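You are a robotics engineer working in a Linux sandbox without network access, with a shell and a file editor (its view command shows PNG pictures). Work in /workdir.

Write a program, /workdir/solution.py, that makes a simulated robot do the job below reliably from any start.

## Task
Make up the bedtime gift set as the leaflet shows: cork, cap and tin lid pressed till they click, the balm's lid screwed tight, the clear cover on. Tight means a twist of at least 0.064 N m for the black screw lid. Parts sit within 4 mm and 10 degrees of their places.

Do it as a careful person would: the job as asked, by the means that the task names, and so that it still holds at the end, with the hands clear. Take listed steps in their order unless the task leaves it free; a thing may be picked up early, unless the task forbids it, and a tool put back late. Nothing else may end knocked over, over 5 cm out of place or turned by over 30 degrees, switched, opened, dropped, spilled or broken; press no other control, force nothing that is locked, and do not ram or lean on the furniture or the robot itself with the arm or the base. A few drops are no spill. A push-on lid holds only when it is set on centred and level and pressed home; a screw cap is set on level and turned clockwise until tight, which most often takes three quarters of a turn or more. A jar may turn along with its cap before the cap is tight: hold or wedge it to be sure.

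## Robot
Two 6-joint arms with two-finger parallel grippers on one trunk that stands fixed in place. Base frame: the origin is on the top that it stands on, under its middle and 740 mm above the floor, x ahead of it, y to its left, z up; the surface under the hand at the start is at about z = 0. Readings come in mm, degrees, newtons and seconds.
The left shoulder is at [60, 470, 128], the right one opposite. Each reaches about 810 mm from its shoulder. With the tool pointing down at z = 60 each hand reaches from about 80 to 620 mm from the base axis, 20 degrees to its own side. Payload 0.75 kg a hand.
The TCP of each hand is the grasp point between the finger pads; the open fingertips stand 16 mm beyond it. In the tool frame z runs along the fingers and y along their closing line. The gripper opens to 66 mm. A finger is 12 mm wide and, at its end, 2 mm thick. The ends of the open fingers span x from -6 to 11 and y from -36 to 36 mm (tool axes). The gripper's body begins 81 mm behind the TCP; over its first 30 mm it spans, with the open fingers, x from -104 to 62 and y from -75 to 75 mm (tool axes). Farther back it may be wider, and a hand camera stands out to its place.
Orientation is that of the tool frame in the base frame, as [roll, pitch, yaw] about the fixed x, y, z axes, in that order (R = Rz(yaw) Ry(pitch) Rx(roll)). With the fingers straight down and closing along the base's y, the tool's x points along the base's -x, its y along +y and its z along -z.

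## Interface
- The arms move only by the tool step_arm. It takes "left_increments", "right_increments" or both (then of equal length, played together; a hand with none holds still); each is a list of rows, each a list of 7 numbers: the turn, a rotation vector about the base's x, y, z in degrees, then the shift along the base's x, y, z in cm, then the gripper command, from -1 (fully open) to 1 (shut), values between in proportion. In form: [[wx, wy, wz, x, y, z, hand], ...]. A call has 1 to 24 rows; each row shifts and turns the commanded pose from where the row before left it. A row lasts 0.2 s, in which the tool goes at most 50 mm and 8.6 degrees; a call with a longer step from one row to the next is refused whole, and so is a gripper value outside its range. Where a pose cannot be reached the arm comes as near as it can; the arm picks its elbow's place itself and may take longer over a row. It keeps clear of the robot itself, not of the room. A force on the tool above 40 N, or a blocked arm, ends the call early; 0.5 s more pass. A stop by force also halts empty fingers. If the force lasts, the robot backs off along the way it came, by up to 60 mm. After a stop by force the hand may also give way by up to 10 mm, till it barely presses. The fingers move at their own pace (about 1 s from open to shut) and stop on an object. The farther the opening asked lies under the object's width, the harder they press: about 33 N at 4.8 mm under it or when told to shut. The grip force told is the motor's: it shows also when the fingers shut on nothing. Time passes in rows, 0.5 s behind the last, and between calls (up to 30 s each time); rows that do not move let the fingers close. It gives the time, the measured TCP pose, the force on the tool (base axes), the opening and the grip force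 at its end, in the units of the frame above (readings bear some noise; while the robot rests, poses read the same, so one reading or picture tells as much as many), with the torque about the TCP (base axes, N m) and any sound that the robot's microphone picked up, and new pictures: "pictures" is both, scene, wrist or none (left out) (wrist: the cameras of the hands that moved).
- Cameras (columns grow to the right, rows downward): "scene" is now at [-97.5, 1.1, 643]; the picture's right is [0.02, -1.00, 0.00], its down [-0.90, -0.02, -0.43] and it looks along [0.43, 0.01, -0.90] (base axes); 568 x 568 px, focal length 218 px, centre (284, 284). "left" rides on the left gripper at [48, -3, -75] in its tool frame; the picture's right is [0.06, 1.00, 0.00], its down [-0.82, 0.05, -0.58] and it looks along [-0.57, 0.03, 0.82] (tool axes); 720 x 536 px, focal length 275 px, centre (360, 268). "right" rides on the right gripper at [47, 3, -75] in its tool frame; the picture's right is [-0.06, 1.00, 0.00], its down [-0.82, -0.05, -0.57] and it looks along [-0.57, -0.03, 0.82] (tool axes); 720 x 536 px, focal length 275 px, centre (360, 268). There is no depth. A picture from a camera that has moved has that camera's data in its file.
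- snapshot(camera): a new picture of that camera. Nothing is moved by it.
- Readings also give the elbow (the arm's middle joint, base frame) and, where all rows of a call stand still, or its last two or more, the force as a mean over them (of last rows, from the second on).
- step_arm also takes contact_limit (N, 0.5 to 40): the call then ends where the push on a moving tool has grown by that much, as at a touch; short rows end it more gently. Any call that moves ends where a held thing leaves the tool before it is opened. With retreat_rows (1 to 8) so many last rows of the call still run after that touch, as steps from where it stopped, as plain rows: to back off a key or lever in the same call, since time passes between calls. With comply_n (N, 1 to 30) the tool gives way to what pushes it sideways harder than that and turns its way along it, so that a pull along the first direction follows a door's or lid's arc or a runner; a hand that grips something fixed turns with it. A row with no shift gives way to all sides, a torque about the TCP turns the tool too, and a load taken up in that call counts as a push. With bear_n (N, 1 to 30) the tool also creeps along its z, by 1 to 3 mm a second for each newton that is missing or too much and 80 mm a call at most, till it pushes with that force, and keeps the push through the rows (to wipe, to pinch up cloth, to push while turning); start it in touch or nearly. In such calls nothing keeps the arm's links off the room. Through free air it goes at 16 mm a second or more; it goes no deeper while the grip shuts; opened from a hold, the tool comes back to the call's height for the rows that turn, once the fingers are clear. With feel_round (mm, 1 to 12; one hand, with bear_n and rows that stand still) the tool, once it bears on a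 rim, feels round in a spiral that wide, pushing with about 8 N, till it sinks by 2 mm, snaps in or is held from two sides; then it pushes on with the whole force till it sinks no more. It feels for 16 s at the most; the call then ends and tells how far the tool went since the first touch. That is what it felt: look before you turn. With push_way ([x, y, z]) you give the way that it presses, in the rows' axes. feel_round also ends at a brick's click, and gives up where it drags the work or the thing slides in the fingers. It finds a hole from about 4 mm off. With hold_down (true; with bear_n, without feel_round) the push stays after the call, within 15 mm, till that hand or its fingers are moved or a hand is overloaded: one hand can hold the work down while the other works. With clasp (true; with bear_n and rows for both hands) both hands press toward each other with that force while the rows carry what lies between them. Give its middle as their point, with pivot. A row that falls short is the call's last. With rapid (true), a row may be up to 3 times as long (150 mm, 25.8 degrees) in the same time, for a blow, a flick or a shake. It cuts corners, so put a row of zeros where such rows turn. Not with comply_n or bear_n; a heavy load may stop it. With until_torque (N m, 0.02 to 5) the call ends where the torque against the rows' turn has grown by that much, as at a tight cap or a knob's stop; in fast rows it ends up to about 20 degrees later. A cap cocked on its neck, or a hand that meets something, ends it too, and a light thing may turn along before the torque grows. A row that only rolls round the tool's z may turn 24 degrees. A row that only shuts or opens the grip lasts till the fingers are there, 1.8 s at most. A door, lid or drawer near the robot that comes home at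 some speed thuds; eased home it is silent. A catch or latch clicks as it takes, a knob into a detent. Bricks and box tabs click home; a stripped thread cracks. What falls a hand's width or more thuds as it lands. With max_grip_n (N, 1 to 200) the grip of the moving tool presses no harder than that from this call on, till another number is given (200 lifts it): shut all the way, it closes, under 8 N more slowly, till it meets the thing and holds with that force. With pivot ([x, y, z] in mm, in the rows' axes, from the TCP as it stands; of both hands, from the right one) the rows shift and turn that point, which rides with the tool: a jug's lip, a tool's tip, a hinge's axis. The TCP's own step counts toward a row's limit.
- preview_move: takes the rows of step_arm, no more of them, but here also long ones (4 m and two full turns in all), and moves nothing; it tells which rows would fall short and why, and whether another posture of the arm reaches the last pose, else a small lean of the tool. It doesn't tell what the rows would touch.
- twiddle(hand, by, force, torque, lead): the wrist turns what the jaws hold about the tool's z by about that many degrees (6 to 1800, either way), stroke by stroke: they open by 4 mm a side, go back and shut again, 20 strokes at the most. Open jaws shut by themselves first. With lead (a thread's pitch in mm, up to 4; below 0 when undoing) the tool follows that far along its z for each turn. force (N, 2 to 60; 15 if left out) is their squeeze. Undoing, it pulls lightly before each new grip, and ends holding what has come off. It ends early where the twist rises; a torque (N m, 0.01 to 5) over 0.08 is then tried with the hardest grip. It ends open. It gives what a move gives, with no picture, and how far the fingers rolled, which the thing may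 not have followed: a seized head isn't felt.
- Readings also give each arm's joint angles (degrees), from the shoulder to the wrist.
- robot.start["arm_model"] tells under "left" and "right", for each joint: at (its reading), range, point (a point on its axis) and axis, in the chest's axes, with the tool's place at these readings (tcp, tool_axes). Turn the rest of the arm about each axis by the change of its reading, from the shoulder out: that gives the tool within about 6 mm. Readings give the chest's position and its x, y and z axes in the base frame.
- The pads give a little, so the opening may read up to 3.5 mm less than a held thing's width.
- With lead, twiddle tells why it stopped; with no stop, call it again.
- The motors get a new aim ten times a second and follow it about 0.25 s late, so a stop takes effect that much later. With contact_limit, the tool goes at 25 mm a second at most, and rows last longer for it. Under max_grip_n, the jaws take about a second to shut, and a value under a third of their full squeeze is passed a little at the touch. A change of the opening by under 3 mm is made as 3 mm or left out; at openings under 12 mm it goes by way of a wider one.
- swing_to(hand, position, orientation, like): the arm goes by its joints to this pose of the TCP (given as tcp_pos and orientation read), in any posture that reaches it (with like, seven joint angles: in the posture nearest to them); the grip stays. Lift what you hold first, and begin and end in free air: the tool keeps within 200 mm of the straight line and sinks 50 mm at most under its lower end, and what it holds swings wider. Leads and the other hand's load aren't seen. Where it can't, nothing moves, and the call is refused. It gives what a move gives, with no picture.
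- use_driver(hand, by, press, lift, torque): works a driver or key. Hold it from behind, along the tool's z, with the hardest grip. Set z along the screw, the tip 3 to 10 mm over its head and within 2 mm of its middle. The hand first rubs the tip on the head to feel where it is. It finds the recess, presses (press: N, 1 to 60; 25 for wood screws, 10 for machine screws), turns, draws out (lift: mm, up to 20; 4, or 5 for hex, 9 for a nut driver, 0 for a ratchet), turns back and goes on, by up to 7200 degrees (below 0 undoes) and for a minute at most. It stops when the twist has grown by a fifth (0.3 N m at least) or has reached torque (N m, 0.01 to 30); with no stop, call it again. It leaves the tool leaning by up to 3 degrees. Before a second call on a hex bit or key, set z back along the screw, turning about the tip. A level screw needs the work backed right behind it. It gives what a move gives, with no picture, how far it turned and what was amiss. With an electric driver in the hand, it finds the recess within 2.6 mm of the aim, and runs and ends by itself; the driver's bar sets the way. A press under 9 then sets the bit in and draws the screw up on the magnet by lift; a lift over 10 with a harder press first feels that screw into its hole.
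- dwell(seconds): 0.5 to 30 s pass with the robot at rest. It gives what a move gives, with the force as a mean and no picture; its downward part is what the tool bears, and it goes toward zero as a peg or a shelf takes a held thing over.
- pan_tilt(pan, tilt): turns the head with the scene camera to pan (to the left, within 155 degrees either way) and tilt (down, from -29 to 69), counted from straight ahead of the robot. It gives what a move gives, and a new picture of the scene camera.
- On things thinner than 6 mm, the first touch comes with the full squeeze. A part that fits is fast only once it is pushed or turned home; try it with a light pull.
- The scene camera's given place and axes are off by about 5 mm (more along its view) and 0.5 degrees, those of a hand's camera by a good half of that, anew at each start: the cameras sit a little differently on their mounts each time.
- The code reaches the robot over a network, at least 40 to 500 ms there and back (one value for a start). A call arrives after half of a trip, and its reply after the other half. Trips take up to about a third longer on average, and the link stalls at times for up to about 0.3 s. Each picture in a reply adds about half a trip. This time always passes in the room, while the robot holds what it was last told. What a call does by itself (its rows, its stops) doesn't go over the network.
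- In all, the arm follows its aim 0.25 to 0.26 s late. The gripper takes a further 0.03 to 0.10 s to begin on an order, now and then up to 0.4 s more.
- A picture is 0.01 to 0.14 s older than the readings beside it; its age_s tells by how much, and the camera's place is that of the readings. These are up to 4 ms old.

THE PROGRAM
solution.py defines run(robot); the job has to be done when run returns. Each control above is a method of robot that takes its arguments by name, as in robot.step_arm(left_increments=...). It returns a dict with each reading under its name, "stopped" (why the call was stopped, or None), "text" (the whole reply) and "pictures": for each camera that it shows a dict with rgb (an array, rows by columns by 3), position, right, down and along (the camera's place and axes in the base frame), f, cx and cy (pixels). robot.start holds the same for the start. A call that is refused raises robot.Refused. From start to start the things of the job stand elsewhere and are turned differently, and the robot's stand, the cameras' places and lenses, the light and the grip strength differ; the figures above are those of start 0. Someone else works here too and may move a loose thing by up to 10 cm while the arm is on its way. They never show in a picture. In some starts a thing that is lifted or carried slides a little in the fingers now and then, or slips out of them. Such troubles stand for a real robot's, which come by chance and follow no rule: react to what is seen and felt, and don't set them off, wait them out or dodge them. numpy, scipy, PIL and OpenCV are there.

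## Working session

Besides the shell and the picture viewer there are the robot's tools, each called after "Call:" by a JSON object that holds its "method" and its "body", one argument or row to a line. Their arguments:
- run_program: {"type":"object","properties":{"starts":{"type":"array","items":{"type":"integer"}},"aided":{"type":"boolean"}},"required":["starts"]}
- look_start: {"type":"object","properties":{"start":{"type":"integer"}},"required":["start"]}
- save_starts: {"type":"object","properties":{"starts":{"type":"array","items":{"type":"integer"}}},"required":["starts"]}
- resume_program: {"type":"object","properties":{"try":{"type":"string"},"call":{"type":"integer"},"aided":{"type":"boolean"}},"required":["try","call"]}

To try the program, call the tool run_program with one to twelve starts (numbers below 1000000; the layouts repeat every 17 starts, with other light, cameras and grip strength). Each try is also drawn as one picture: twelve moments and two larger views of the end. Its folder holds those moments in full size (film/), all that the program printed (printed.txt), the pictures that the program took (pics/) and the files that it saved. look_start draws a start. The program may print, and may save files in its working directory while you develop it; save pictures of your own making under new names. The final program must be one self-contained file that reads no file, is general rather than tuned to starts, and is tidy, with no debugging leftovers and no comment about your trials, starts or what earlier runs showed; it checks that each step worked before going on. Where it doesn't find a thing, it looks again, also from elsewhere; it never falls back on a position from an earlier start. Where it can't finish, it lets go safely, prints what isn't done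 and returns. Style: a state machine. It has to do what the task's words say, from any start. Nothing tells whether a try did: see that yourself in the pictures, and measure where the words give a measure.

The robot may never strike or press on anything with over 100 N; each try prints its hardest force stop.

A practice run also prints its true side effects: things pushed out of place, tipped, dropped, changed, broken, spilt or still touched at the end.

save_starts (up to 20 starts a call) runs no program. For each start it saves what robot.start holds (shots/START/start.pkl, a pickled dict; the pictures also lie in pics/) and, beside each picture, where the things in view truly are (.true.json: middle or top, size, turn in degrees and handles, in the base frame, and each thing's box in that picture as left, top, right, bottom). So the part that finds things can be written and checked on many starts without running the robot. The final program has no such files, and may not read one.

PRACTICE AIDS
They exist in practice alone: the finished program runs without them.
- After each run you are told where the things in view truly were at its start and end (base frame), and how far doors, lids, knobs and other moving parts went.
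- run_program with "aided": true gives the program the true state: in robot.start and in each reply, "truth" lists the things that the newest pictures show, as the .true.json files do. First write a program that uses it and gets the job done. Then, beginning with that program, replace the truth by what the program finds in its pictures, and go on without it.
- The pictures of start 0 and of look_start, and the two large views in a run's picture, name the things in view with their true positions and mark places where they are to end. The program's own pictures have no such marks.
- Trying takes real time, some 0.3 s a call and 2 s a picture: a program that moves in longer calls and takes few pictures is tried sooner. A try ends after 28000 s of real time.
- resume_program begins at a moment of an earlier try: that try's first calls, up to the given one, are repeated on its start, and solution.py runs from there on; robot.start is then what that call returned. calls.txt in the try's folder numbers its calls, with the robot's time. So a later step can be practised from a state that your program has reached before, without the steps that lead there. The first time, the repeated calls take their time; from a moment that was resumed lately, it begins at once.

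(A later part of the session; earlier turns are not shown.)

```bash
cd /workdir && cat src/i_job.py
```

```text
# ---------------------------------------------------------------- the job

ATTEMPTS = 7  # troubles that one part may bring before the job is given up
TIGHT = 0.2  # N m beyond the wrist's friction: three times the twist that is asked for
THREAD = 480  # degrees that the screw lid runs freely at the least
TIP = (2.5, 0, 17.06)  # the end of the shut fingers, in the tool frame


class Job:
    """A state machine: each state does one thing, checks it, and names the next state."""

    def __init__(self, robot):
        self.robot = robot
        self.world = World(robot)
        self.to_do = list(FITS)
        self.arm = self.world.arms["left"]
        self.part = self.fit = self.plan = self.home = None
        self.shunned, self.troubles, self.detours, self.fast = [], 0, 0, False
        self.turned, self.twists = 0, [0.05, 0.05]

    def run(self):
        state = "survey"
        while state:
            trace_state(self, state)  #D
            try:
                state = getattr(self, state)()
            except (Trouble, self.robot.Refused, np.linalg.LinAlgError) as trouble:
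                print(f"{state}: {trouble}")
                note("TROUBLE", state, trouble)  #D
                self.troubles += 1
                state = self.after_trouble()
        print("Not done: " + ", ".join(self.to_do) if self.to_do else "The gift set is made up.")

    def after_trouble(self):
        if self.troubles < ATTEMPTS:
            return "recover"
        return "finish" if self.troubles < ATTEMPTS + 5 else None

    # ------------------------------------------------------------ states

    def survey(self):
        """Finds the boards, the box and every part, and with them the errors of the arms."""
        world = self.world
        for arm in world.arms.values():
            world.fit(arm.view(), arm.fingers, least=0.7)
        self.glance(self.robot.start, "box", *BOARDS)
        for arm in world.arms.values():
            world.scan(arm.view(), seek=False)
        for arm in world.arms.values():
            arm.bend()
            self.park(arm)
        for tilt in (60, 45):
            if not world.parts["leaflet"].trust:
                self.glance(self.robot.pan_tilt(pan=0, tilt=tilt), "leaflet", "box", *BOARDS)
        box = world.parts["box"]
        for board in reversed(world.boards()):
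            arm = self.nearest_idle(board.pose()[:2, 3])
            for spot in around(board, 55):
                self.look_over(arm, spot, 300)
            self.find(box)
            self.look_over(arm, box.pose()[:2, 3], 170)
        for name in FITS:
            self.find(world.parts[name])
        return "choose"

    def choose(self):
        """Takes up the leaflet's next step."""
        if not self.to_do:
            return "finish"
        self.part, self.fit = self.world.parts[self.to_do[0]], FITS[self.to_do[0]]
        self.plan, self.shunned, self.fast = None, [], False
        self.troubles = self.detours = self.turned = 0
        return "approach"

    def approach(self):
        """Hovers over the part, and makes sure that it and its neighbours are where they were."""
        world = self.world
        for _ in range(4):
            self.find(world.parts["box"])
            self.plan = self.choose_grip(world.parts[self.to_do[0]])
            arm, part = self.arm, self.part = self.plan.arm, self.plan.part
            self.fit = FITS[part.name]
            self.take_turn(arm)
            arm.opening = self.plan.opening
            expected, stance = part.pose(), part.shape
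            self.travel(arm, raised(expected @ self.plan.hold, self.clearing() + 20))
            there = part in world.scan(arm.view()) and part.shape is stance
            strayed = motion(part.pose(), expected)
            free = world.terrain(part).room(apply(part.pose() @ self.plan.hold, hand_points(arm.opening)))
            if there and free and norm(strayed[:3]) < 15 and norm(strayed[3:]) < 0.2:
                return "grasp"
        raise Trouble(f"the {part.name} is not where it seems to be")

    def grasp(self):
        """Shuts the fingers on the part, lifts it a little and sees how it is held."""
        world, arm, part, fit, plan = self.world, self.arm, self.part, self.fit, self.plan
        self.close_in()
        self.reach_round()
        self.home, middle = part.pose(), shift(*plan.point)
        planned = inv(plan.hold) @ middle
        astray = gap(inv(arm.pose()) @ self.home @ middle, planned) * (1, 0, 1, 0, 1, 0)
        arm.set_fingers(0, fit.force)
        if fit.soft and not self.gripping():  # a gentle grip shuts slowly
            arm.play([], 24)
        note("closed", arm.width, "of", plan.width, "force", arm.squeeze)  #D
        if not self.gripping():
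            raise Trouble(f"the fingers have missed the {part.name}")
        world.belief.put(part, arm.hand, nudge(planned, astray) @ inv(middle), doubt(0, 0))
        world.belief.loosen(part, self.in_fingers(0.9, 2.5 if self.large() else 0.4))
        arm.load, arm.sounds, self.turned = part, "", 0
        arm.go(raised(arm.pose(), 25), 8, look=True)
        self.check_load(arm.view())
        note("in hand vs plan", deg6(motion(inv(part.value), plan.hold)), "width", arm.width)  #D
        if norm(motion(part.value @ middle, planned)[:3]) > 9 and self.troubles < 3:
            print(f"The {part.name} has slid in the fingers; it is taken anew.")
            self.troubles += 1
            self.put_back()
            return "approach"
        return "carry" if plan.spot is None else "set_aside"

    def set_aside(self):
        """Moves a part out of the way; one that had fallen over is set on its foot, or laid ready for that."""
        part = self.part
        if self.plan.stood:
            self.world.belief.put(part, self.arm.hand, part.value @ part.shape.lying, doubt(1, 1))
            part.shape = part.looks = SHAPES[part.name]
        self.home = self.plan.spot
        self.put_back()
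        self.detours += 1
        return "approach" if self.detours < 2 * ATTEMPTS else "finish"

    def carry(self):
        """Brings the part over its place, and makes sure that the box is where it was."""
        arm, box = self.arm, self.world.parts["box"]
        for _ in range(3):
            self.find(box)
            self.take_turn(arm)
            self.travel(arm, within_reach(arm, self.hand_for(self.fit.entry + 32)))
            view = arm.view()
            self.check_load(view)
            there = self.check_host(view, on_plane(5, 2.5))
            if there or (there is None and self.part.name == "foam"):  # the foam hides the box
                return "insert"
            box.trust = 0.0
        raise Trouble("the box is not where it seems to be")

    def insert(self):
        """Lowers the part into its place; where it catches, lifts it and aims anew."""
        arm, entry = self.arm, self.fit.entry
        for _ in range(5):
            self.line_up()
            self.lower(2 if self.fit.closure else entry - 3)
            for beyond in () if self.fit.closure else (3, 8):
                height = self.height()
                if 1.2 < height < entry - 3:
                    heights = np.linspace(height, -beyond, 2 + int(height / 2.5))[1:]
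                    arm.follow([self.hand_for(h) for h in heights], look=True, free=False)
                    note("down", deg6(self.offset()), arm.reply[arm.side + "_force"])  #D
            view = arm.view()
            self.check_load(view)
            self.check_host(view, on_plane(2, 1))
            note("seen", deg6(self.offset()), "entry", entry, self.robot.told(self.part.name))  #D
            if self.seated(6):
                return "screw" if self.fit.closure == "screw" else "release"
        raise Trouble(f"the {self.part.name} does not go into its place")

    def screw(self):
        """Turns the lid clockwise till the twist has risen or the wrist can turn no farther."""
        arm, stiff = self.arm, 0
        while not self.fast and arm.rolled() < 155:
            step = min(4 if stiff else 8 if self.turned >= THREAD else 24, 160 - arm.rolled())
            arm.roll(step)
            if not self.gripping():
                raise Trouble("the fingers have lost the screw lid")
            self.turned += step
            self.twists.append(arm.twist())
            friction = np.median(self.twists)
            stiff = stiff + 1 if arm.twist() > friction + TIGHT / 2 else 0
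            note("SCREW", self.turned, "T", arm.twist(), "fr", friction, "Fz", arm.reply[arm.side + "_force"][2], "w", arm.width, self.robot.told("screw lid"), (self.robot.told("balm jar") or [0, 0])[1], (self.robot.told("box") or [0, 0])[1])  #D
            if arm.twist() > friction + TIGHT:
                arm.play([], 3)
                self.fast = arm.twist() > friction + 0.75 * TIGHT
                note("SCREW held", arm.twist())  #D
            if stiff == 6:  # the box may be turning along
                arm.sink(self.part.pose()[:3, 3], 14)
        if self.fast and self.turned < 120:
            arm.roll(-self.turned - 15)
            self.fast, self.turned = False, 0
            raise Trouble("the screw lid is cocked on its neck")
        arm.bear(arm.q, self.part.pose()[:3, 3], 0)
        return "release"

    def regrip(self):
        """Takes hold of the screw lid anew, with the wrist turned back."""
        arm, part, plan = self.arm, self.part, self.plan
        if self.turned > 900:
            self.troubles = ATTEMPTS
            raise Trouble("the screw lid does not get tight")
        back = yaw_of(arm.pose()) + arm.rolled() + 110 - yaw_of(part.pose() @ plan.hold)
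        plan.hold, arm.opening = turn("z", back) @ plan.hold, plan.opening
        self.travel(arm, raised(part.pose() @ plan.hold, self.clearing()))
        view = arm.view()
        self.check_host(view, on_plane(3, 1.5))
        self.world.fit(view, part)
        self.close_in()
        self.reach_round()
        arm.set_fingers(0)
        note("closed", arm.width, "force", arm.squeeze, "rolled", arm.rolled())  #D
        if not self.gripping() or arm.width > plan.width + 0.5:
            raise Trouble("the fingers have missed the screw lid")
        arm.sink(part.pose()[:3, 3], 4)
        return "screw"

    def release(self):
        """Opens the fingers, with the part in its place."""
        self.let_go()
        self.suppose_seated()
        jolt = on_plane(3, 2.5) if self.large() else on_plane(1, 0.5)
        self.world.belief.loosen(self.world.parts["box"], jolt)
        return "inspect"

    def inspect(self):
        """Makes sure that the part sits in its place; if it seems not to, looks from other sides too."""
        world, arm, part, box = self.world, self.arm, self.part, self.world.parts["box"]
        if self.fit.closure == "press":
            self.fast = "snap" in arm.sounds
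        for aside in (0, 40, -40):
            self.find(box)
            self.take_turn(arm)
            self.suppose_seated()
            x, y, top = apply(part.pose(), (0, 0, part.shape.height))
            over = within_reach(arm, raised(part.pose() @ self.plan.hold, self.clearing()))
            self.travel(arm, overlook(arm, (x, y + aside), top + 55) if aside else over)
            view = arm.view()
            if self.check_host(view, on_plane(3, 1.5), least=0.35 if part.name == "cover" else 0.5) is False:
                box.trust = 0.0
            if box.trust and self.fit.closure and not (self.fast or self.turned):
                world.suppose_cocked(view, part)
            there = box.trust and world.fit(view, part, doubt((3, 3, 9), (6, 7, 3 * bool(part.shape.period))))
            there = there and self.height() > -5.5  # any lower, it is the rim of the empty hole
            note("RESULT", part.name, there, deg6(self.offset()), self.robot.told(part.name), "box", self.robot.told("box"))  #D
            if there and self.seated():
                if self.fit.closure and not self.fast:
                    return "press" if self.fit.closure == "press" else "regrip"
                self.to_do.pop(0)
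                return "choose"
        world.belief.hand_over(part, None)
        part.trust *= bool(there)
        raise Trouble(f"the {part.name} does not sit in its place")

    def press(self):
        """Presses a lid home with the ends of the shut fingers."""
        world, arm, part = self.world, self.arm, self.part
        facing = frame(arm.pose()[:3, :3]) @ shift(*-np.array(TIP))

        def top():
            return apply(part.pose(), (0, 0, part.shape.height))

        def over():
            return apply(arm.pose(), TIP) - top()

        arm.set_fingers(0)
        arm.go(shift(*top() + (0, 0, 7)) @ facing, 8, shake=3)
        for _ in range(4):
            error = gap(shift(*top() + (0, 0, 5)) @ facing, arm.pose())
            note("tip err", deg6(error))  #D
            if norm(error[:2]) < 1.5:
                break
            arm.correct(error)
        for _ in range(3):
            if arm.lag(top()) < 2.5:
                arm.sink(top(), max(0, over()[2]) + 3)
        touching = arm.q
        note("touch", over(), arm.lag(top()), arm.reply[arm.side + "_force"])  #D
        with suppress(Trouble):  # a stop by force ends the push
            for force in (3, 5.5, 8, 10, 12, 14, 16, 19):
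                if "snap" not in arm.sounds:
                    touching = touching - 0.7 * arm.turns_for(np.r_[over()[:2], 0, 0, 0, 0])
                    arm.bear(touching, top(), force)
                    note("press", force, over(), arm.reply[arm.side + "_force"], self.robot.told(part.name))  #D
        arm.bear(touching, top(), 0)
        world.belief.loosen(part, doubt((0.5, 0.5, 2), (1, 1, 0)))
        world.belief.loosen(world.parts["box"], on_plane(1, 0.5))
        arm.go(raised(arm.pose(), 15), 8)
        arm.opening = self.plan.opening
        if "snap" not in arm.sounds:
            raise Trouble(f"the {part.name} has not clicked")
        return "inspect"

    def recover(self):
        """Goes on from whatever a failed step has left in the hand."""
        world, arm, part = self.world, self.arm, self.part
        if not part:
            return "survey"
        arm.play([], 1)
        if arm.load and self.turned:
            return "release"
        if arm.load and not self.gripping():
            part.may_have_fallen()
            if self.plan.spot is None and norm(self.offset()[:2]) < 25:
                return "release"
            world.stand(part, upright(*part.pose()[:2, 3], 0))
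            part.trust, part.looks, arm.load = 0.0, part.shape, None
        if arm.load and self.troubles % 2 and self.plan.spot is None:
            return "carry"
        self.free_hand()
        if part.parent:
            return "inspect"
        self.shunned += [self.plan] if self.plan else []
        return "approach"

    def finish(self):
        """Takes the empty hands clear of the work."""
        self.free_hand()
        for arm in self.world.arms.values():
            self.park(arm)
        return None

    # ------------------------------------------------------------ looking

    def glance(self, reply, *names):
        """Seeks large things in a picture of the scene camera."""
        world = self.world
        view = world.scene(reply)
        for part in [world.parts[name] for name in names if not world.parts[name].trust]:
            world.search(view, [part])
            if part.trust:
                world.belief.loosen(part, on_plane(3, 1.5))
                part.trust = FOUND

    def nearest_idle(self, spot):
        idle = [arm for arm in self.world.arms.values() if not arm.load]
        return min(idle, key=lambda arm: norm(arm.chain.shoulder[:2] - spot))

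    def look_over(self, arm, spot, height):
        self.take_turn(arm)
        arm.opening = WIDEST
        self.travel(arm, overlook(arm, spot, height))
        view = arm.view()
        self.world.fit(view, arm.fingers, least=0.7)
        self.world.scan(view)

    def find(self, part):
        """Looks from ever farther afield until the part shows."""
        last = around(part, 0) + around(part, 70) if part.value is not None else []
        places = [spot for other in self.world.present() if other.name in FLATS for spot in around(other, 80)]
        table = [np.array((x, y)) for y in (450, 150, -150, -450) for x in (200, 400)]
        for looks, spot in enumerate(last + last + places + table):
            if part.trust:
                return
            if last and looks == len(last):
                part.may_have_fallen()
            self.look_over(self.nearest_idle(spot), spot, 240)
        if not part.trust:
            self.troubles += 3
            raise Trouble(f"the {part.name} is not to be seen")

    def check_host(self, view, wider, least=0.45):
        """Updates the box and what bears the part in it; tells whether the box is there, or None if unsure."""
        world, host = self.world, self.world.parts[self.fit.host]
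        there = world.fit(view, world.parts["box"], wider, least=least, slack=0.3 if host.parent else 0.1)
        foam = world.parts["foam"]
        if foam.parent and foam is not self.part:
            world.belief.loosen(foam, on_plane(0.3, 0.15))
            there = world.fit(view, foam, least=0.6) or there
        if host.name not in FLATS:
            world.belief.loosen(host, on_plane(0.3, 0.15 * bool(host.shape.period)))
            world.fit(view, host)
        return there

    def check_part(self):
        """Updates where the part stands under the open fingers."""
        part = self.part
        if not self.world.fit(self.arm.view(), part, on_plane(3, 3), least=0.36):
            part.trust *= bool(part.parent)
            raise Trouble(f"the {part.name} is not between the fingers")

    def check_load(self, view):
        """Updates where the part sits in the fingers."""
        world, part = self.world, self.part
        if not self.gripping():
            raise Trouble(f"the {part.name} has slipped out")
        if self.fit.soft:
            if self.large():
                world.belief.loosen(part, self.in_fingers(2.5, 4))
            across = shift(*self.fit.point) @ turn("z", 0 if self.large() else yaw_of(self.plan.hold))
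            world.fit_squash(view, part, across, self.arm.width / self.plan.width)
        world.belief.loosen(part, self.in_fingers(0.15, 0.2 if self.large() else 0.03))
        sunk = doubt((0, 0, 3.2), 0)  # its weight, or what it meets, moves it up or down
        world.fit(view, part, self.in_fingers(1.5, 4 * self.large()) + sunk, self.in_fingers(2, 14) + 6 * sunk)

    # ------------------------------------------------------------ moving

    def travel(self, arm, goal, look=True):
        arm.follow(route(self.world, arm, goal), look)
        arm.anchor()

    def parking(self, arm):
        x, y, _ = arm.chain.shoulder
        return overlook(arm, (x + 270, y - 70 * np.sign(y)), 260)

    def park(self, arm):
        if norm(arm.pose()[:3, 3] - self.parking(arm)[:3, 3]) > 40 or arm.adrift:
            self.travel(arm, self.parking(arm), look=False)

    def take_turn(self, arm):
        """Gets the other arm out of this one's way."""
        for other in self.world.arms.values():
            if other is not arm:
                self.park(other)

    def choose_grip(self, part):
        """A plan for the part; if a closer look shows no room for the hand either, for a neighbour."""
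        for last_look in (False, True):
            self.find(part)
            where = part.pose()[:3, 3]
            arms = sorted(self.world.arms.values(), key=lambda a: norm(a.chain.shoulder - where))
            planners = [plan_transfer if part.shape.lying is None else plan_righting] + [plan_clearing] * last_look
            for planner, arm in product(planners, arms):
                plan = planner(self.world, arm, part, self.shunned)
                if plan:
                    return plan
            self.look_over(arms[0], where[:2], 170)
        raise Trouble(f"no grip on the {part.name} leaves room for the hand")

    def close_in(self):
        """Centres the open fingers just over the part."""
        arm, part = self.arm, self.part
        for _ in range(5):
            goal = raised(part.pose() @ self.plan.hold, self.clearing() - 14)
            arm.go(goal, 12, look=True)
            arm.learn(goal)
            self.check_part()
            note("close in", deg6(gap(goal, arm.pose())), "now", gap(part.pose() @ self.plan.hold, arm.pose())[:2])  #D
            if norm(gap(part.pose() @ self.plan.hold, arm.pose())[:2]) < 3.5:
                return
        raise Trouble(f"the fingers do not get over the {part.name}")

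    def reach_round(self):
        """Lowers the open fingers round the part."""
        arm, part, hold = self.arm, self.part, self.plan.hold
        arm.go(raised(part.pose() @ hold, 0.5), 8, look=True)
        self.check_part()
        for left in range(4, -1, -1):
            error = gap(part.pose() @ hold, arm.pose())
            miss = norm(error[:3] * (1, 1, 1 if self.fit.closure else 0.5))
            note("grip err", deg6(error), arm.reply[arm.side + "_force"])  #D
            if miss < 1.7 or not left:
                break
            if miss > 9 or (left < 3 and miss > 4):
                raise Trouble(f"the fingers do not get round the {part.name}")
            arm.correct(0.75 * error)

    def line_up(self):
        """Brings the part just over its place, so that the shoulder's arc leads into it."""
        arm, part, entry = self.arm, self.part, self.fit.entry
        watched = self.large() and not self.fit.soft
        allowed = 2.2 if len(self.fit.way) > 1 else 0.85
        if self.height() > entry + 20:
            arm.go(self.hand_for(entry + 14), 7)
        elif self.height() < entry + 8:
            arm.go(raised(arm.pose(), entry + 12 - self.height()), 7)
        arm.go(self.hand_for(entry + 4.5), 4, look=True, shake=self.shake())
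        for attempt in range(7):
            if attempt < 2 or watched:
                view = arm.view()
                self.check_load(view)
                self.check_host(view, on_plane(2, 1))
            error, point = gap(self.target(entry), part.pose()), part.pose()[:3, 3]
            over, arc = -error[2], arm.rates(point)[:3, SHOULDER]
            error[:2] += over * arc[:2] / arc[2]
            error[5] *= bool(part.shape.period)
            note("hover", deg6(error), "over", over)  #D
            astray = norm(error[:2]) + abs(error[5]) * part.shape.radius * 0.7
            if not 1.0 < over < 9 or astray > 3.3 + allowed:
                arm.go(self.hand_for(entry + 11), 4)
                arm.go(self.hand_for(entry + 4.5), 4, look=attempt < 1 or watched, shake=self.shake())
            elif astray > allowed:
                arm.trim(point, error, self.shake(), look=attempt < 1 or watched)
            else:
                return

    def lower(self, height):
        """Sinks the part to that height over its place, and wiggles it where something bears it."""
        arm = self.arm
        for _ in range(5):
            point = self.part.pose()[:3, 3]
            left, lag = self.height() - height, max(0, arm.lag(point))
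            if left < 0 or lag > 9:
                return
            arm.sink(point, min(left + 2.5 + lag / 2, 13 - lag), self.shake() * (lag > 3.5))
            note("sunk", left, "lag", lag, arm.lag(point), deg6(self.offset()), arm.reply[arm.side + "_force"])  #D

    def let_go(self):
        arm, part = self.arm, self.part
        arm.ease(part.pose()[:3, 3])
        self.world.belief.hand_over(part, None)
        part.looks, arm.load = part.shape, None
        arm.set_fingers(self.plan.width + 9)

    def suppose_seated(self):
        part, fit = self.part, self.fit
        self.world.belief.put(part, self.world.parts[fit.host], fit.place @ turn("z", self.plan.spin),
                              doubt((0.6, 0.6, 0.8 + bool(fit.closure)), (1, 1, 1.5 * bool(part.shape.period))))

    def put_back(self):
        """Sets the part down at its home, or straight down if the arm cannot get there."""
        arm, part = self.arm, self.part
        away = gap(part.pose(), self.home)
        try:
            if norm(away[:2]) > 10 or norm(away[3:]) > 0.3:
                self.travel(arm, raised(self.home, 12) @ inv(part.value), look=False)
        except Trouble:
            if not self.gripping():
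                raise
            under = apply(part.pose(), underside(part.shape))
            self.home, part.trust = raised(part.pose(), -self.world.terrain(part).headroom(under, 2)), 0.0
        with suppress(Trouble):  # it may touch down early
            arm.go(raised(self.home, -2) @ inv(part.value), 4, free=False)
        self.let_go()
        self.world.belief.put(part, None, self.home, doubt((3, 3, 0.5), (0.3, 0.3, 3)))
        arm.go(raised(arm.pose(), 35), 12)

    def free_hand(self):
        """Lets go of whatever the fingers hold, where it is safe."""
        if self.arm.load and self.turned:
            self.let_go()
        elif self.arm.load:
            self.put_back()
        elif self.plan:
            self.arm.set_fingers(max(self.arm.width, self.plan.opening))

    # ------------------------------------------------------------ measures

    def seat(self):
        return self.world.parts[self.fit.host].pose() @ self.fit.place @ turn("z", self.plan.spin)

    def target(self, height):
        """The part's pose when it is so high over its place."""
        return raised(self.seat() @ self.fit.sidestep(height), height)

    def hand_for(self, height):
        return self.target(height) @ inv(self.part.value)

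    def offset(self):
        return gap(self.part.pose(), self.seat())

    def height(self):
        return self.offset()[2]

    def seated(self, leeway=0.0):
        """Whether the part is in its place; a lid that is not yet fast may stand proud."""
        offset = self.offset()
        proud = self.fit.entry - 2.5 if self.fit.closure and not self.fast else 3.0
        slant = 2 + leeway / 2 if self.large() else 8
        return norm(offset[:2]) < 3.5 + leeway and offset[2] < proud and np.degrees(norm(offset[3:5])) < slant

    def clearing(self):
        """How far the hand has to rise from its hold to be well clear of the part."""
        return self.part.shape.height - self.plan.point[2] + 32

    def large(self):
        return self.part.shape.radius > 50

    def shake(self):
        return 1.5 if self.large() else 3.0

    def gripping(self):
        arm, width = self.arm, self.plan.width
        return arm.squeeze > 3.5 and (4 if self.fit.soft else width - 6) < arm.width < width + 5

    def in_fingers(self, mm, degrees):
        """The doubt of the held part's pose, if it may have slid and turned so much in the fingers."""
        A = adjoint(inv(self.part.value) @ shift(PAD, 0, self.fit.depth))
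        return A @ doubt((mm, 0.6 * mm, mm), (0.6 * degrees, degrees, 0.6 * degrees)) @ A.T


def around(part, apart):
    """The part's middle, or two spots so far before and behind it."""
    return [part.pose()[:2, 3] + (x, 0) for x in sorted({-apart, apart})]
```

```bash
cd /workdir && cat src/f_arm.py src/d_parts.py
```

```text
# ---------------------------------------------------------------- moving an arm

PLAY = np.radians([0.2, 0.4, 0.29, 0.25, 0.3, 0.22])  # how far friction makes each joint trail
SAG = np.radians([0, 2.9, 1.1, 0, 0, 0])  # how far the arm's weight draws it, per metre of lever
GRIND = 0.57  # the share of that sag by which the weight adds to the play
STIFFNESS = np.array([62, 111, 144, 8, 54, 5.6]) * 1e3  # N mm per radian
SLACK = doubt(0.6, 0.2)  # what the arm's model leaves unexplained
SHOULDER, ELBOW, ROLL, FINE = 1, 2, 5, [0, 3, 4, 5]
WIDEST, HARDEST = 66.0, 200.0


class Trouble(Exception):
    """A step did not work out."""


class Arm:
    def __init__(self, robot, side, belief):
        self.robot, self.side, self.belief = robot, side, belief
        self.chain = Chain(robot.start, side)
        self.base = Shape([Solid(np.vstack([circle(r, z, *self.chain.shoulder[:2], n=16) for z in (0, top)]))
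                           for r, top in ((92, 135), (45, 330))])
        errors = np.radians([1.3, 0.6, 0.6, 2.3, 2.3, 2.3, 0.01, 1.5, 1.5, 2, 2, 0.01])
        self.joints = belief.put(Joints(self.chain), None, np.zeros(12), np.diag(errors ** 2))
        self.hand = belief.put(Body(), self.joints, np.eye(4), SLACK)
        self.fingers = belief.put(Part("fingers", None), self.hand, np.eye(4), doubt(0.4, 0.1))
        self.sounds = ""
        self.read(robot.start)
        mount = inv(self.reading) @ camera_pose(robot.start["pictures"][side])
        self.camera = belief.put(Camera(), self.hand, mount, doubt(2.5, 0.25))
        self.view().balance()
        self.bias, self.way = np.zeros(6), np.zeros(6)
        self.opening, self.grip_limit = WIDEST, HARDEST
        self.load = None
        self.let_drift()

    def read(self, reply):
        self.reply = reply
        self.sounds += " " + str(reply.get("heard") or "")
        turned = Rotation.from_euler("xyz", reply[self.side + "_orientation"], degrees=True)
        self.reading = frame(turned.as_matrix(), reply[self.side + "_tcp_pos"])
        angles = np.radians(reply[self.side + "_joint angles"])[JOINTS]
        exact = self.chain.inverse(self.reading, angles)
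        self.q = angles if exact is None else exact
        self.belief.fade(self.hand, np.exp(-norm(self.q - self.joints.q)), SLACK)
        self.joints.read(self.q)
        self.width = reply[self.side + "_grip_width"]
        self.squeeze = reply[self.side + "_gripper_force"]
        self.fingers.looks = fingers(round(self.width))
        elbow, wrist = reply[self.side + "_elbow"], apply(self.reading, self.chain.wrist)
        hand = np.vstack([oblong(166, 150, z, x=-21) for z in (-81, -120)] + [oblong(20, 80, 16)])
        joints = [self.chain.shoulder, elbow, wrist, apply(self.reading, (0, 0, -100))]
        self.links = Shape([self.base.solids[0], Solid(apply(self.reading, hand))]
                           + [bar(a, b, 45) for a, b in zip(joints, joints[1:])])

    def pose(self):
        return self.hand.pose()

    def solve(self, goal, near=None, margin=4.0):
        """The readings of the joints at which the hand truly has that pose, or None."""
        goal = goal @ inv(self.hand.value)
        if self.chain.stretch(goal) > 0.995:
            return None
        q = self.chain.inverse(goal, self.posture(goal) if near is None else near)
        if q is None:
            return None
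        if near is None:
            q = wrap(q, 2 * np.pi)
        q = q - self.joints.error_at(q)
        low, high = self.chain.limits.T
        return q if np.degrees(np.minimum(q - low, high - q)).min() > margin else None

    def posture(self, goal):
        """Roughly the joint angles for the goal, with the elbow up and the wrist bent down."""
        q = np.radians([0, 20, 70, 0, 80, 0.0])
        x, y, _ = apply(goal, self.chain.wrist) - self.chain.shoulder
        q[0] = np.arctan2(y, x) * np.sign(self.chain.axes[0, 2])
        T, J = self.chain.forward(q)
        q[ROLL] = np.radians(yaw_of(inv(T) @ goal)) * np.sign(J[3:, ROLL] @ T[:3, 2])
        return q

    def rates(self, point):
        """How a point that rides with the hand shifts and turns per radian of each joint."""
        T, J = self.joints.forward()
        return np.vstack([J[:3] + np.cross(J[3:].T, point - T[:3, 3]).T, J[3:]])

    def let_drift(self):
        """The commanded pose is no longer known, except that it is near the measured one."""
        self.command, self.aim, self.adrift = self.reading, self.q, True

    def anchor(self):
        """In free air: makes the commanded pose known again."""
        if self.adrift:
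            self.swing(self.aim)

    def bend(self):
        """In free air: draws in a nearly straight arm, whose elbow might else fold the wrong way."""
        for _ in range(6):
            if self.q[ELBOW] < np.radians(25):
                self.swing(np.r_[self.q[0], np.radians([5, 82, 0, 93]), self.q[ROLL]])

    def swing(self, aim):
        """Goes by the joints to that aim, if the robot finds a way."""
        pose = self.chain.forward(aim)[0]
        orientation = Rotation.from_matrix(pose[:3, :3]).as_euler("xyz", degrees=True)
        with suppress(self.robot.Refused):
            self.read(self.robot.swing_to(hand=self.side, position=pose[:3, 3].tolist(),
                                          orientation=orientation.tolist(),
                                          like=np.degrees(np.insert(aim, 2, 0)).tolist()))
            self.command, self.aim, self.adrift = pose, aim, False
            if self.reply["stopped"]:
                self.let_drift()
        note("swing", self.side, np.degrees(aim), np.degrees(self.q), self.adrift, self.pose()[:3, 3])  #D

    def play(self, aims, hold=0, look=False):
        """Sends joint aims, one a row."""
        rows, grip = [], 1 - 2 * self.opening / WIDEST
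        for aim in aims:
            pose = self.chain.forward(aim)[0]
            step = gap(pose, self.command)
            count = int(max(norm(step[:3]) / 48, np.degrees(norm(step[3:])) / 8.4)) + 1
            rows += [[*np.degrees(step[3:] / count).tolist(), *(step[:3] / 10 / count).tolist(), grip]] * count
            self.command, self.aim = pose, aim
        rows += [[0, 0, 0, 0, 0, 0, grip]] * hold
        for first in range(0, len(rows), 24):
            pictures = "wrist" if look and first + 24 >= len(rows) else "none"
            self.read(self.robot.step_arm(**{self.side + "_increments": rows[first:first + 24]},
                                          pictures=pictures, max_grip_n=self.grip_limit))
            short = any(key.startswith(self.side + " hand out of reach") for key in self.reply)
            if self.reply["stopped"] or short:
                self.let_drift()
                raise Trouble(f"the {self.side} arm stopped: {self.reply['stopped'] or 'out of reach'}")

    def rest(self, q, way=0):
        """The aim that holds the joints at q: free of friction, or about to slip the given way."""
        sag = SAG * self.joints.levers_at(q)
        return q + sag + self.bias + way * (PLAY + GRIND * np.abs(sag))

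    def lead(self, path):
        """The aims that draw the joints along the path against their friction."""
        aims, turned, last = [], np.zeros(6), self.q.copy()
        for q in path:
            going = np.abs(q - last) > np.radians(0.05)
            way = np.where(going, np.sign(q - last), self.way)
            turned = turned * (way == self.way) + np.abs(q - last) * going
            self.way, last = way, np.where(going, q, last)
            aims.append(self.rest(q, way))
        return aims, turned

    def follow(self, poses, look=False, free=True, shake=0.0):
        """Goes through the poses, one a row. In free air it learns how far the joints trail."""
        path, q = [], self.q
        for pose in poses:
            q = self.solve(pose, q, margin=1.0)
            if q is None:
                raise Trouble(f"the {self.side} arm cannot reach where it has to go")
            path.append(q)
        aims, turned = self.lead(path)
        if shake:
            aims += [aims[-1], *shaken(self.rest(q), shake)]
            turned[FINE], self.way = np.inf, np.zeros(6)
        self.play(aims, 1, look)
        if free:
            self.bias += np.minimum(turned / np.radians(1.5), 0.55) * np.clip(q - self.q, -0.02, 0.02)

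    def line(self, start, goal, pace):
        """Poses on the straight way, at most pace mm apart, that ease in at the goal."""
        way = gap(goal, start)
        count = int(max(norm(way[:3]) / pace, np.degrees(norm(way[3:])) / 5)) + 1
        return [nudge(start, way * share) for share in eased(count)]

    def go(self, goal, pace=20, **options):
        self.follow(self.line(self.pose(), goal, pace), **options)

    def turns_for(self, error):
        """The turns of the joints that take out a small error of the hand."""
        return np.linalg.lstsq(self.joints.forward()[1], error, rcond=1e-5)[0]

    def learn(self, goal):
        """In free air: if the hand has clearly missed its goal, the next moves allow for that."""
        error = gap(goal, self.pose())
        if norm(error[:2]) > 3.5:
            self.bias += 0.5 * self.turns_for(error)

    def correct(self, error):
        """Adds the hand's error to the command, which creeps up on the goal without overshoot."""
        self.play([self.aim + self.turns_for(error)], 1)

    def trim(self, point, error, shake, look=False):
        """Takes out a point's level error and its yaw with the joints that follow small orders."""
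        weights = np.array([10, 10, 0, 60, 60, 1000])
        aim = self.aim.copy()
        aim[FINE] += np.linalg.lstsq(self.rates(point)[:, FINE] * weights[:, None],
                                     error * weights, rcond=None)[0]
        self.play(shaken(aim, shake), 1, look)

    def lag(self, point):
        """How far the point has stayed above where the shoulder was told to bring it."""
        rate = self.rates(point)[2, SHOULDER]
        return (self.rest(self.q, -np.sign(rate)) - self.aim)[SHOULDER] * rate

    def sink(self, point, depth, wiggle=0.0, look=False):
        """Lowers the point by the shoulder alone, which keeps it on a known arc."""
        rate, slack = self.rates(point)[2, SHOULDER], max(0, -self.lag(point))
        aims = np.tile(self.aim, (int(depth / 2) + 2, 1))
        aims[:, SHOULDER] -= (slack + np.linspace(0, depth, len(aims))) / rate
        aims[:-1, ROLL] += np.radians(wiggle) * (-1) ** np.arange(len(aims) - 1)
        self.way[SHOULDER] = -np.sign(rate)
        self.play(aims, 1, look)

    def bear(self, q, point, force):
        """From the joint angles q, at which the point touches, presses straight down."""
        give = -force * self.rates(point)[2] / STIFFNESS
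        aim = self.rest(q, np.tanh(give / PLAY)) + give
        self.play([self.aim + (aim - self.aim) * share for share in (0.33, 0.67, 1)], 1)

    def ease(self, point):
        """Stops the shoulder from pushing the point down."""
        aim = self.aim.copy()
        aim[SHOULDER] = self.rest(self.q)[SHOULDER]
        if self.lag(point) > 3:
            self.play([aim], 1)

    def roll(self, degrees):
        """Turns the hand about its own axis: clockwise, if it points down."""
        self.play([self.aim + self.chain.clockwise * np.radians(degrees) * np.eye(6)[ROLL]], 1)

    def rolled(self):
        """How far the hand is turned clockwise from the middle of its range, in degrees."""
        return self.chain.clockwise * np.degrees(self.q[ROLL])

    def twist(self):
        """The torque against a clockwise turn, with the wrist's friction."""
        return -self.reading[:3, 2] @ self.reply[self.side + "_wrist_torque"]

    def set_fingers(self, opening, limit=HARDEST):
        self.opening, self.grip_limit = float(np.clip(opening, 0, WIDEST)), limit
        self.play([], 3)

    def view(self):
        """A picture from where the hand is now."""
        pictures = self.reply.get("pictures") or {}
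        if self.side not in pictures:
            pictures = self.robot.snapshot(camera=self.side)["pictures"]
        return View(pictures[self.side], self.camera)


def eased(count):
    """Shares of a way in count even steps, of which the last is cut into two."""
    return [k / count for k in range(1, count)] + [1 - 0.3 / count, 1.0]


def shaken(aim, degrees):
    """The aim with a jerk of the hand's roll, which frees the light joints from friction."""
    return [aim, aim + np.radians(degrees) * np.eye(6)[ROLL], aim]


# ---------------------------------------------------------------- the parts of the set

def slab(colour, a, b, low, high, x=0.0, y=0.0):
    return Solid(np.vstack([oblong(a, b, z, x, y) for z in (low, high)]), colour)


def posts(a, b, low, high):
    return np.stack([oblong(a, b, low), oblong(a, b, high)], axis=1)


def roll_on(colour):
    return Shape([lathe(colour, (10, 0), (11, 1), (11, 46), (10.4, 69.4), (9.8, 70))],
                 [loop(circle(10.2, 70))])


def board(a, b):
    return Shape([slab(None, a, b, 0, BOARD_TOP)], [loop(oblong(a - 16, b - 16, BOARD_TOP))],
                 period=180, bulk=[slab(None, a, b, 0, BOARD_TOP - 5)])


def clear_cover():
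    """The glass shows by its edges alone; the ribbon and the bow are solid."""
    t = np.arange(16) * np.pi / 8
    out = (1 + np.cos(t)) / 2
    solids = [block("gold", 20, 18, 100.5, 121.3, 4.2), slab("gold", 16.2, 211, 101.4, 101.9)]
    for s in (1, -1):
        solids.append(slab("gold", 16.2, 0.5, 0, 101.9, y=s * 105.4))
        solids.append(Solid(np.vstack([
            np.c_[k * (6.8 + 5.6 * out), s * (6 + 38.2 * out), 112.3 + 7.5 * np.sin(t)]
            for k in (1, -1)]), "gold"))
    return Shape(solids, [loop(oblong(140, 209.6, 101.5)), posts(140, 209.6, 0, 101.5)],
                 period=180, bulk=solids + [slab(None, 144, 214, 0, 101.5)])


FLOOR, BOX_TOP, FOAM_TOP, BOARD_TOP = 6.0, 34.0, 20.0, 12.0

# Where the leaflet has each thing, on the foam: x to the back, y to the left.
HOLES = {"salts jar": (31, 66), "mist bottle": (34, 2), "candle tin": (30, -63),
         "purple roll-on": (-37, 76), "green roll-on": (-37, 33),
         "balm jar": (-35, -19), "tea caddy": (-35, -73)}

SHAPES = {
    "box": Shape(
        [slab(None, 148, 218, 0, FLOOR)]
        + [slab(None, 3.1, 206.4, 0, BOX_TOP, x=s * 66.65) for s in (1, -1)]
        + [slab(None, 136.4, 3.1, 0, BOX_TOP, y=s * 101.65) for s in (1, -1)],
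        [loop(oblong(148, 218, z)) for z in (0, FLOOR)]
        + [loop(oblong(a, a + 70, z)) for a in (136.4, 130.2) for z in (FLOOR, BOX_TOP)]
        + [posts(136.4, 206.4, FLOOR, BOX_TOP)], period=180),
    "foam": Shape(
        [slab(None, 128, 198, 0, FOAM_TOP)],
        [loop(oblong(128, 198, z)) for z in (0, FOAM_TOP)]
        + [loop(circle(r, FOAM_TOP, *HOLES[name])) for name, r in (
            ("salts jar", 21.6), ("mist bottle", 16.6), ("candle tin", 25.6),
            ("purple roll-on", 11.7), ("green roll-on", 11.7))]
        + [loop(oblong(37.5, 37.5, FOAM_TOP, *HOLES["balm jar"])),
           loop(oblong(41.5, 29.5, FOAM_TOP, *HOLES["tea caddy"]))], period=360),
    "cover": clear_cover(),
    "goods board": board(280, 250),
    "packaging board": board(335, 250),
    "leaflet": Shape(
        [Solid(np.vstack([oblong(1, 420, z, x) for x, z in ((-76, 0), (-73, 0), (77, 264))]), "paper")],
        period=360, bulk=[slab(None, 17, 420, 0, 29.5 * k + 25, x=17 * k - 68) for k in range(9)]),
    "salts jar": Shape([lathe("pale", (18.6, 0), (21, 2.4), (21, 51.3), (18.1, 57)),
                        lathe("pale", (18.1, 57), (18.1, 64))], [loop(circle(14.25, 64))]),
    "mist bottle": Shape([lathe("blue", (13.5, 0), (16, 2.5), (16, 66), (11.5, 72.4)),
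                          lathe("gold", (9.1, 72.4), (9.1, 82.3)),
                          lathe(None, (6, 82.3), (6, 90))], [loop(circle(6.1, 90))]),
    "candle tin": Shape([lathe("copper", (23.3, 0), (25, 1.7), (25, 41.3)),
                         lathe("copper", (23.1, 41.3), (23.1, 48))], [loop(circle(22.2, 48))]),
    "purple roll-on": roll_on("purple"),
    "green roll-on": roll_on("green"),
    "balm jar": Shape([block("yellow", 36, 36, 0, 37.2, 3.4),
                       lathe("yellow", (13.7, 37.2), (13.7, 44.5))],
                      [loop(circle(11.4, 44.5))], period=90),
    "tea caddy": Shape([block("teal", 40, 28, 0, 56, 1.5), block("metal", 39.8, 28.8, 52, 59.8, 2)],
                       [loop(oblong(37.4, 25, 60, r=1)), loop(oblong(40, 28, 50, r=1.5))]
                       + [loop(oblong(20.5, 23.3, x)[:, ::-1] + (0, 0, 32.65)) for x in (20, -20)], period=180),
    "cork": Shape([lathe("cork", (13.5, 0), (13.7, 7.3)), lathe("cork", (18.1, 7.3), (18.2, 19), (16.6, 20.4))],
                  [loop(circle(18.2, 19)), loop(circle(16.6, 20.4))]),
    "spray cap": Shape([lathe("white", (12.5, 0), (12.5, 24), (11.5, 25))]),
    "tin lid": Shape([lathe("copper", (25.8, 0), (25.8, 6.5), (25.2, 12.7))], [loop(circle(25.15, 12.7))]),
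    "screw lid": Shape([lathe("black", (16.9, 0), (16.9, 12), (16.5, 13))], [loop(circle(16.5, 13))]),
}

WOOD = np.float32([198, 164, 123])  # the table's red, green and blue in an even light

# The ranges of hue (degrees), saturation and brightness in that light.
COLOURS = {
    "purple": ((235, 320), (0.2, 1), (0, 1)), "blue": ((200, 250), (0.15, 1), (0, 1)),
    "teal": ((150, 205), (0.2, 1), (0, 1)), "green": ((80, 155), (0.2, 1), (0, 1)),
    "yellow": ((33, 60), (0.45, 1), (0, 1)), "brown": ((22, 40), (0.47, 1), (0, 0.9)),
    "copper": ((8, 28), (0.42, 1), (0, 1)), "pink": ((-20, 22), (0.12, 0.55), (0.3, 1)),
    "white": ((0, 360), (0, 0.28), (0.45, 1)), "grey": ((0, 360), (0, 0.3), (0, 0.48)),
    "wood": ((20, 60), (0.12, 1), (0.35, 1)),
}

# The colours that a thing shows, that of its sides first, and their least share of it.
# Large and tall things come first.
TINTS = {
    "box": (("purple",), 0.3), "packaging board": (("grey",), 0.2), "goods board": (("grey",), 0.3),
    "leaflet": (("white", "pink"), 0.3), "foam": (("pink",), 0.3), "cover": (("yellow", "brown"), 0.6),
    "mist bottle": (("blue",), 0.15), "green roll-on": (("green",), 0.3),
    "purple roll-on": (("purple",), 0.3), "salts jar": (("white", "pink"), 0.5),
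    "tea caddy": (("teal", "white"), 0.5), "candle tin": (("copper", "white", "green"), 0.5),
    "balm jar": (("yellow",), 0.15), "spray cap": (("white",), 0.35), "cork": (("brown",), 0.55),
    "tin lid": (("copper",), 0.6), "screw lid": (("grey",), 0.6),
}


@lru_cache(maxsize=None)
def fingers(opening):
    """The fingers, in the tool frame, with the edges of them that the hand's camera sees."""
    blade = [(7, 0, 17.06), (-2, 0, 17.06), (7, 2.3, 17.06), (-2, 2.3, 17.06),
             (8.3, 0.4, 13), (8.3, 3.95, 13), (-3.8, 0.4, 13), (-3.8, 3.95, 13),
             (16, 4.1, -25), (16, 20.3, -25), (-17.5, 20.3, -25),
             (-24.7, 6.1, -45), (-24.7, 29, -45), (19, 6.1, -45), (19, 29, -45)]
    root = [(x, y, z) for x in (-31, 22) for y in (5, 60) for z in (-40, -81)]
    lines = [[(5.6, -0.07, 17.06), (-0.6, -0.07, 17.06)],
             [(8.3, 3.95, 13), (16, 20.31, -25)], [(-3.79, 0.39, 13), (-24.67, 6.11, -45)]]
    sides = [lambda p, s=s: (np.array(p) + (0, opening / 2, 0)) * (1, s, 1) for s in (1, -1)]
    return Shape([Solid(side(p)) for side in sides for p in (blade, root)],
                 [side(lines) for side in sides], period=360)


class Part(Body):
    def __init__(self, name, shape):
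        super().__init__()
        self.name, self.shape = name, shape
        self.looks = shape  # differs from the shape while the fingers squash it
        self.stances = [shape]  # the shapes in which it is sought
        self.trust = 0.0  # how well pictures have borne out its place; 0 if it is missing

    def may_have_fallen(self):
        shape = SHAPES[self.name]
        if shape.radius < 30 and shape.height > 20:
            self.stances = [shape, *shape.fallen()]
```

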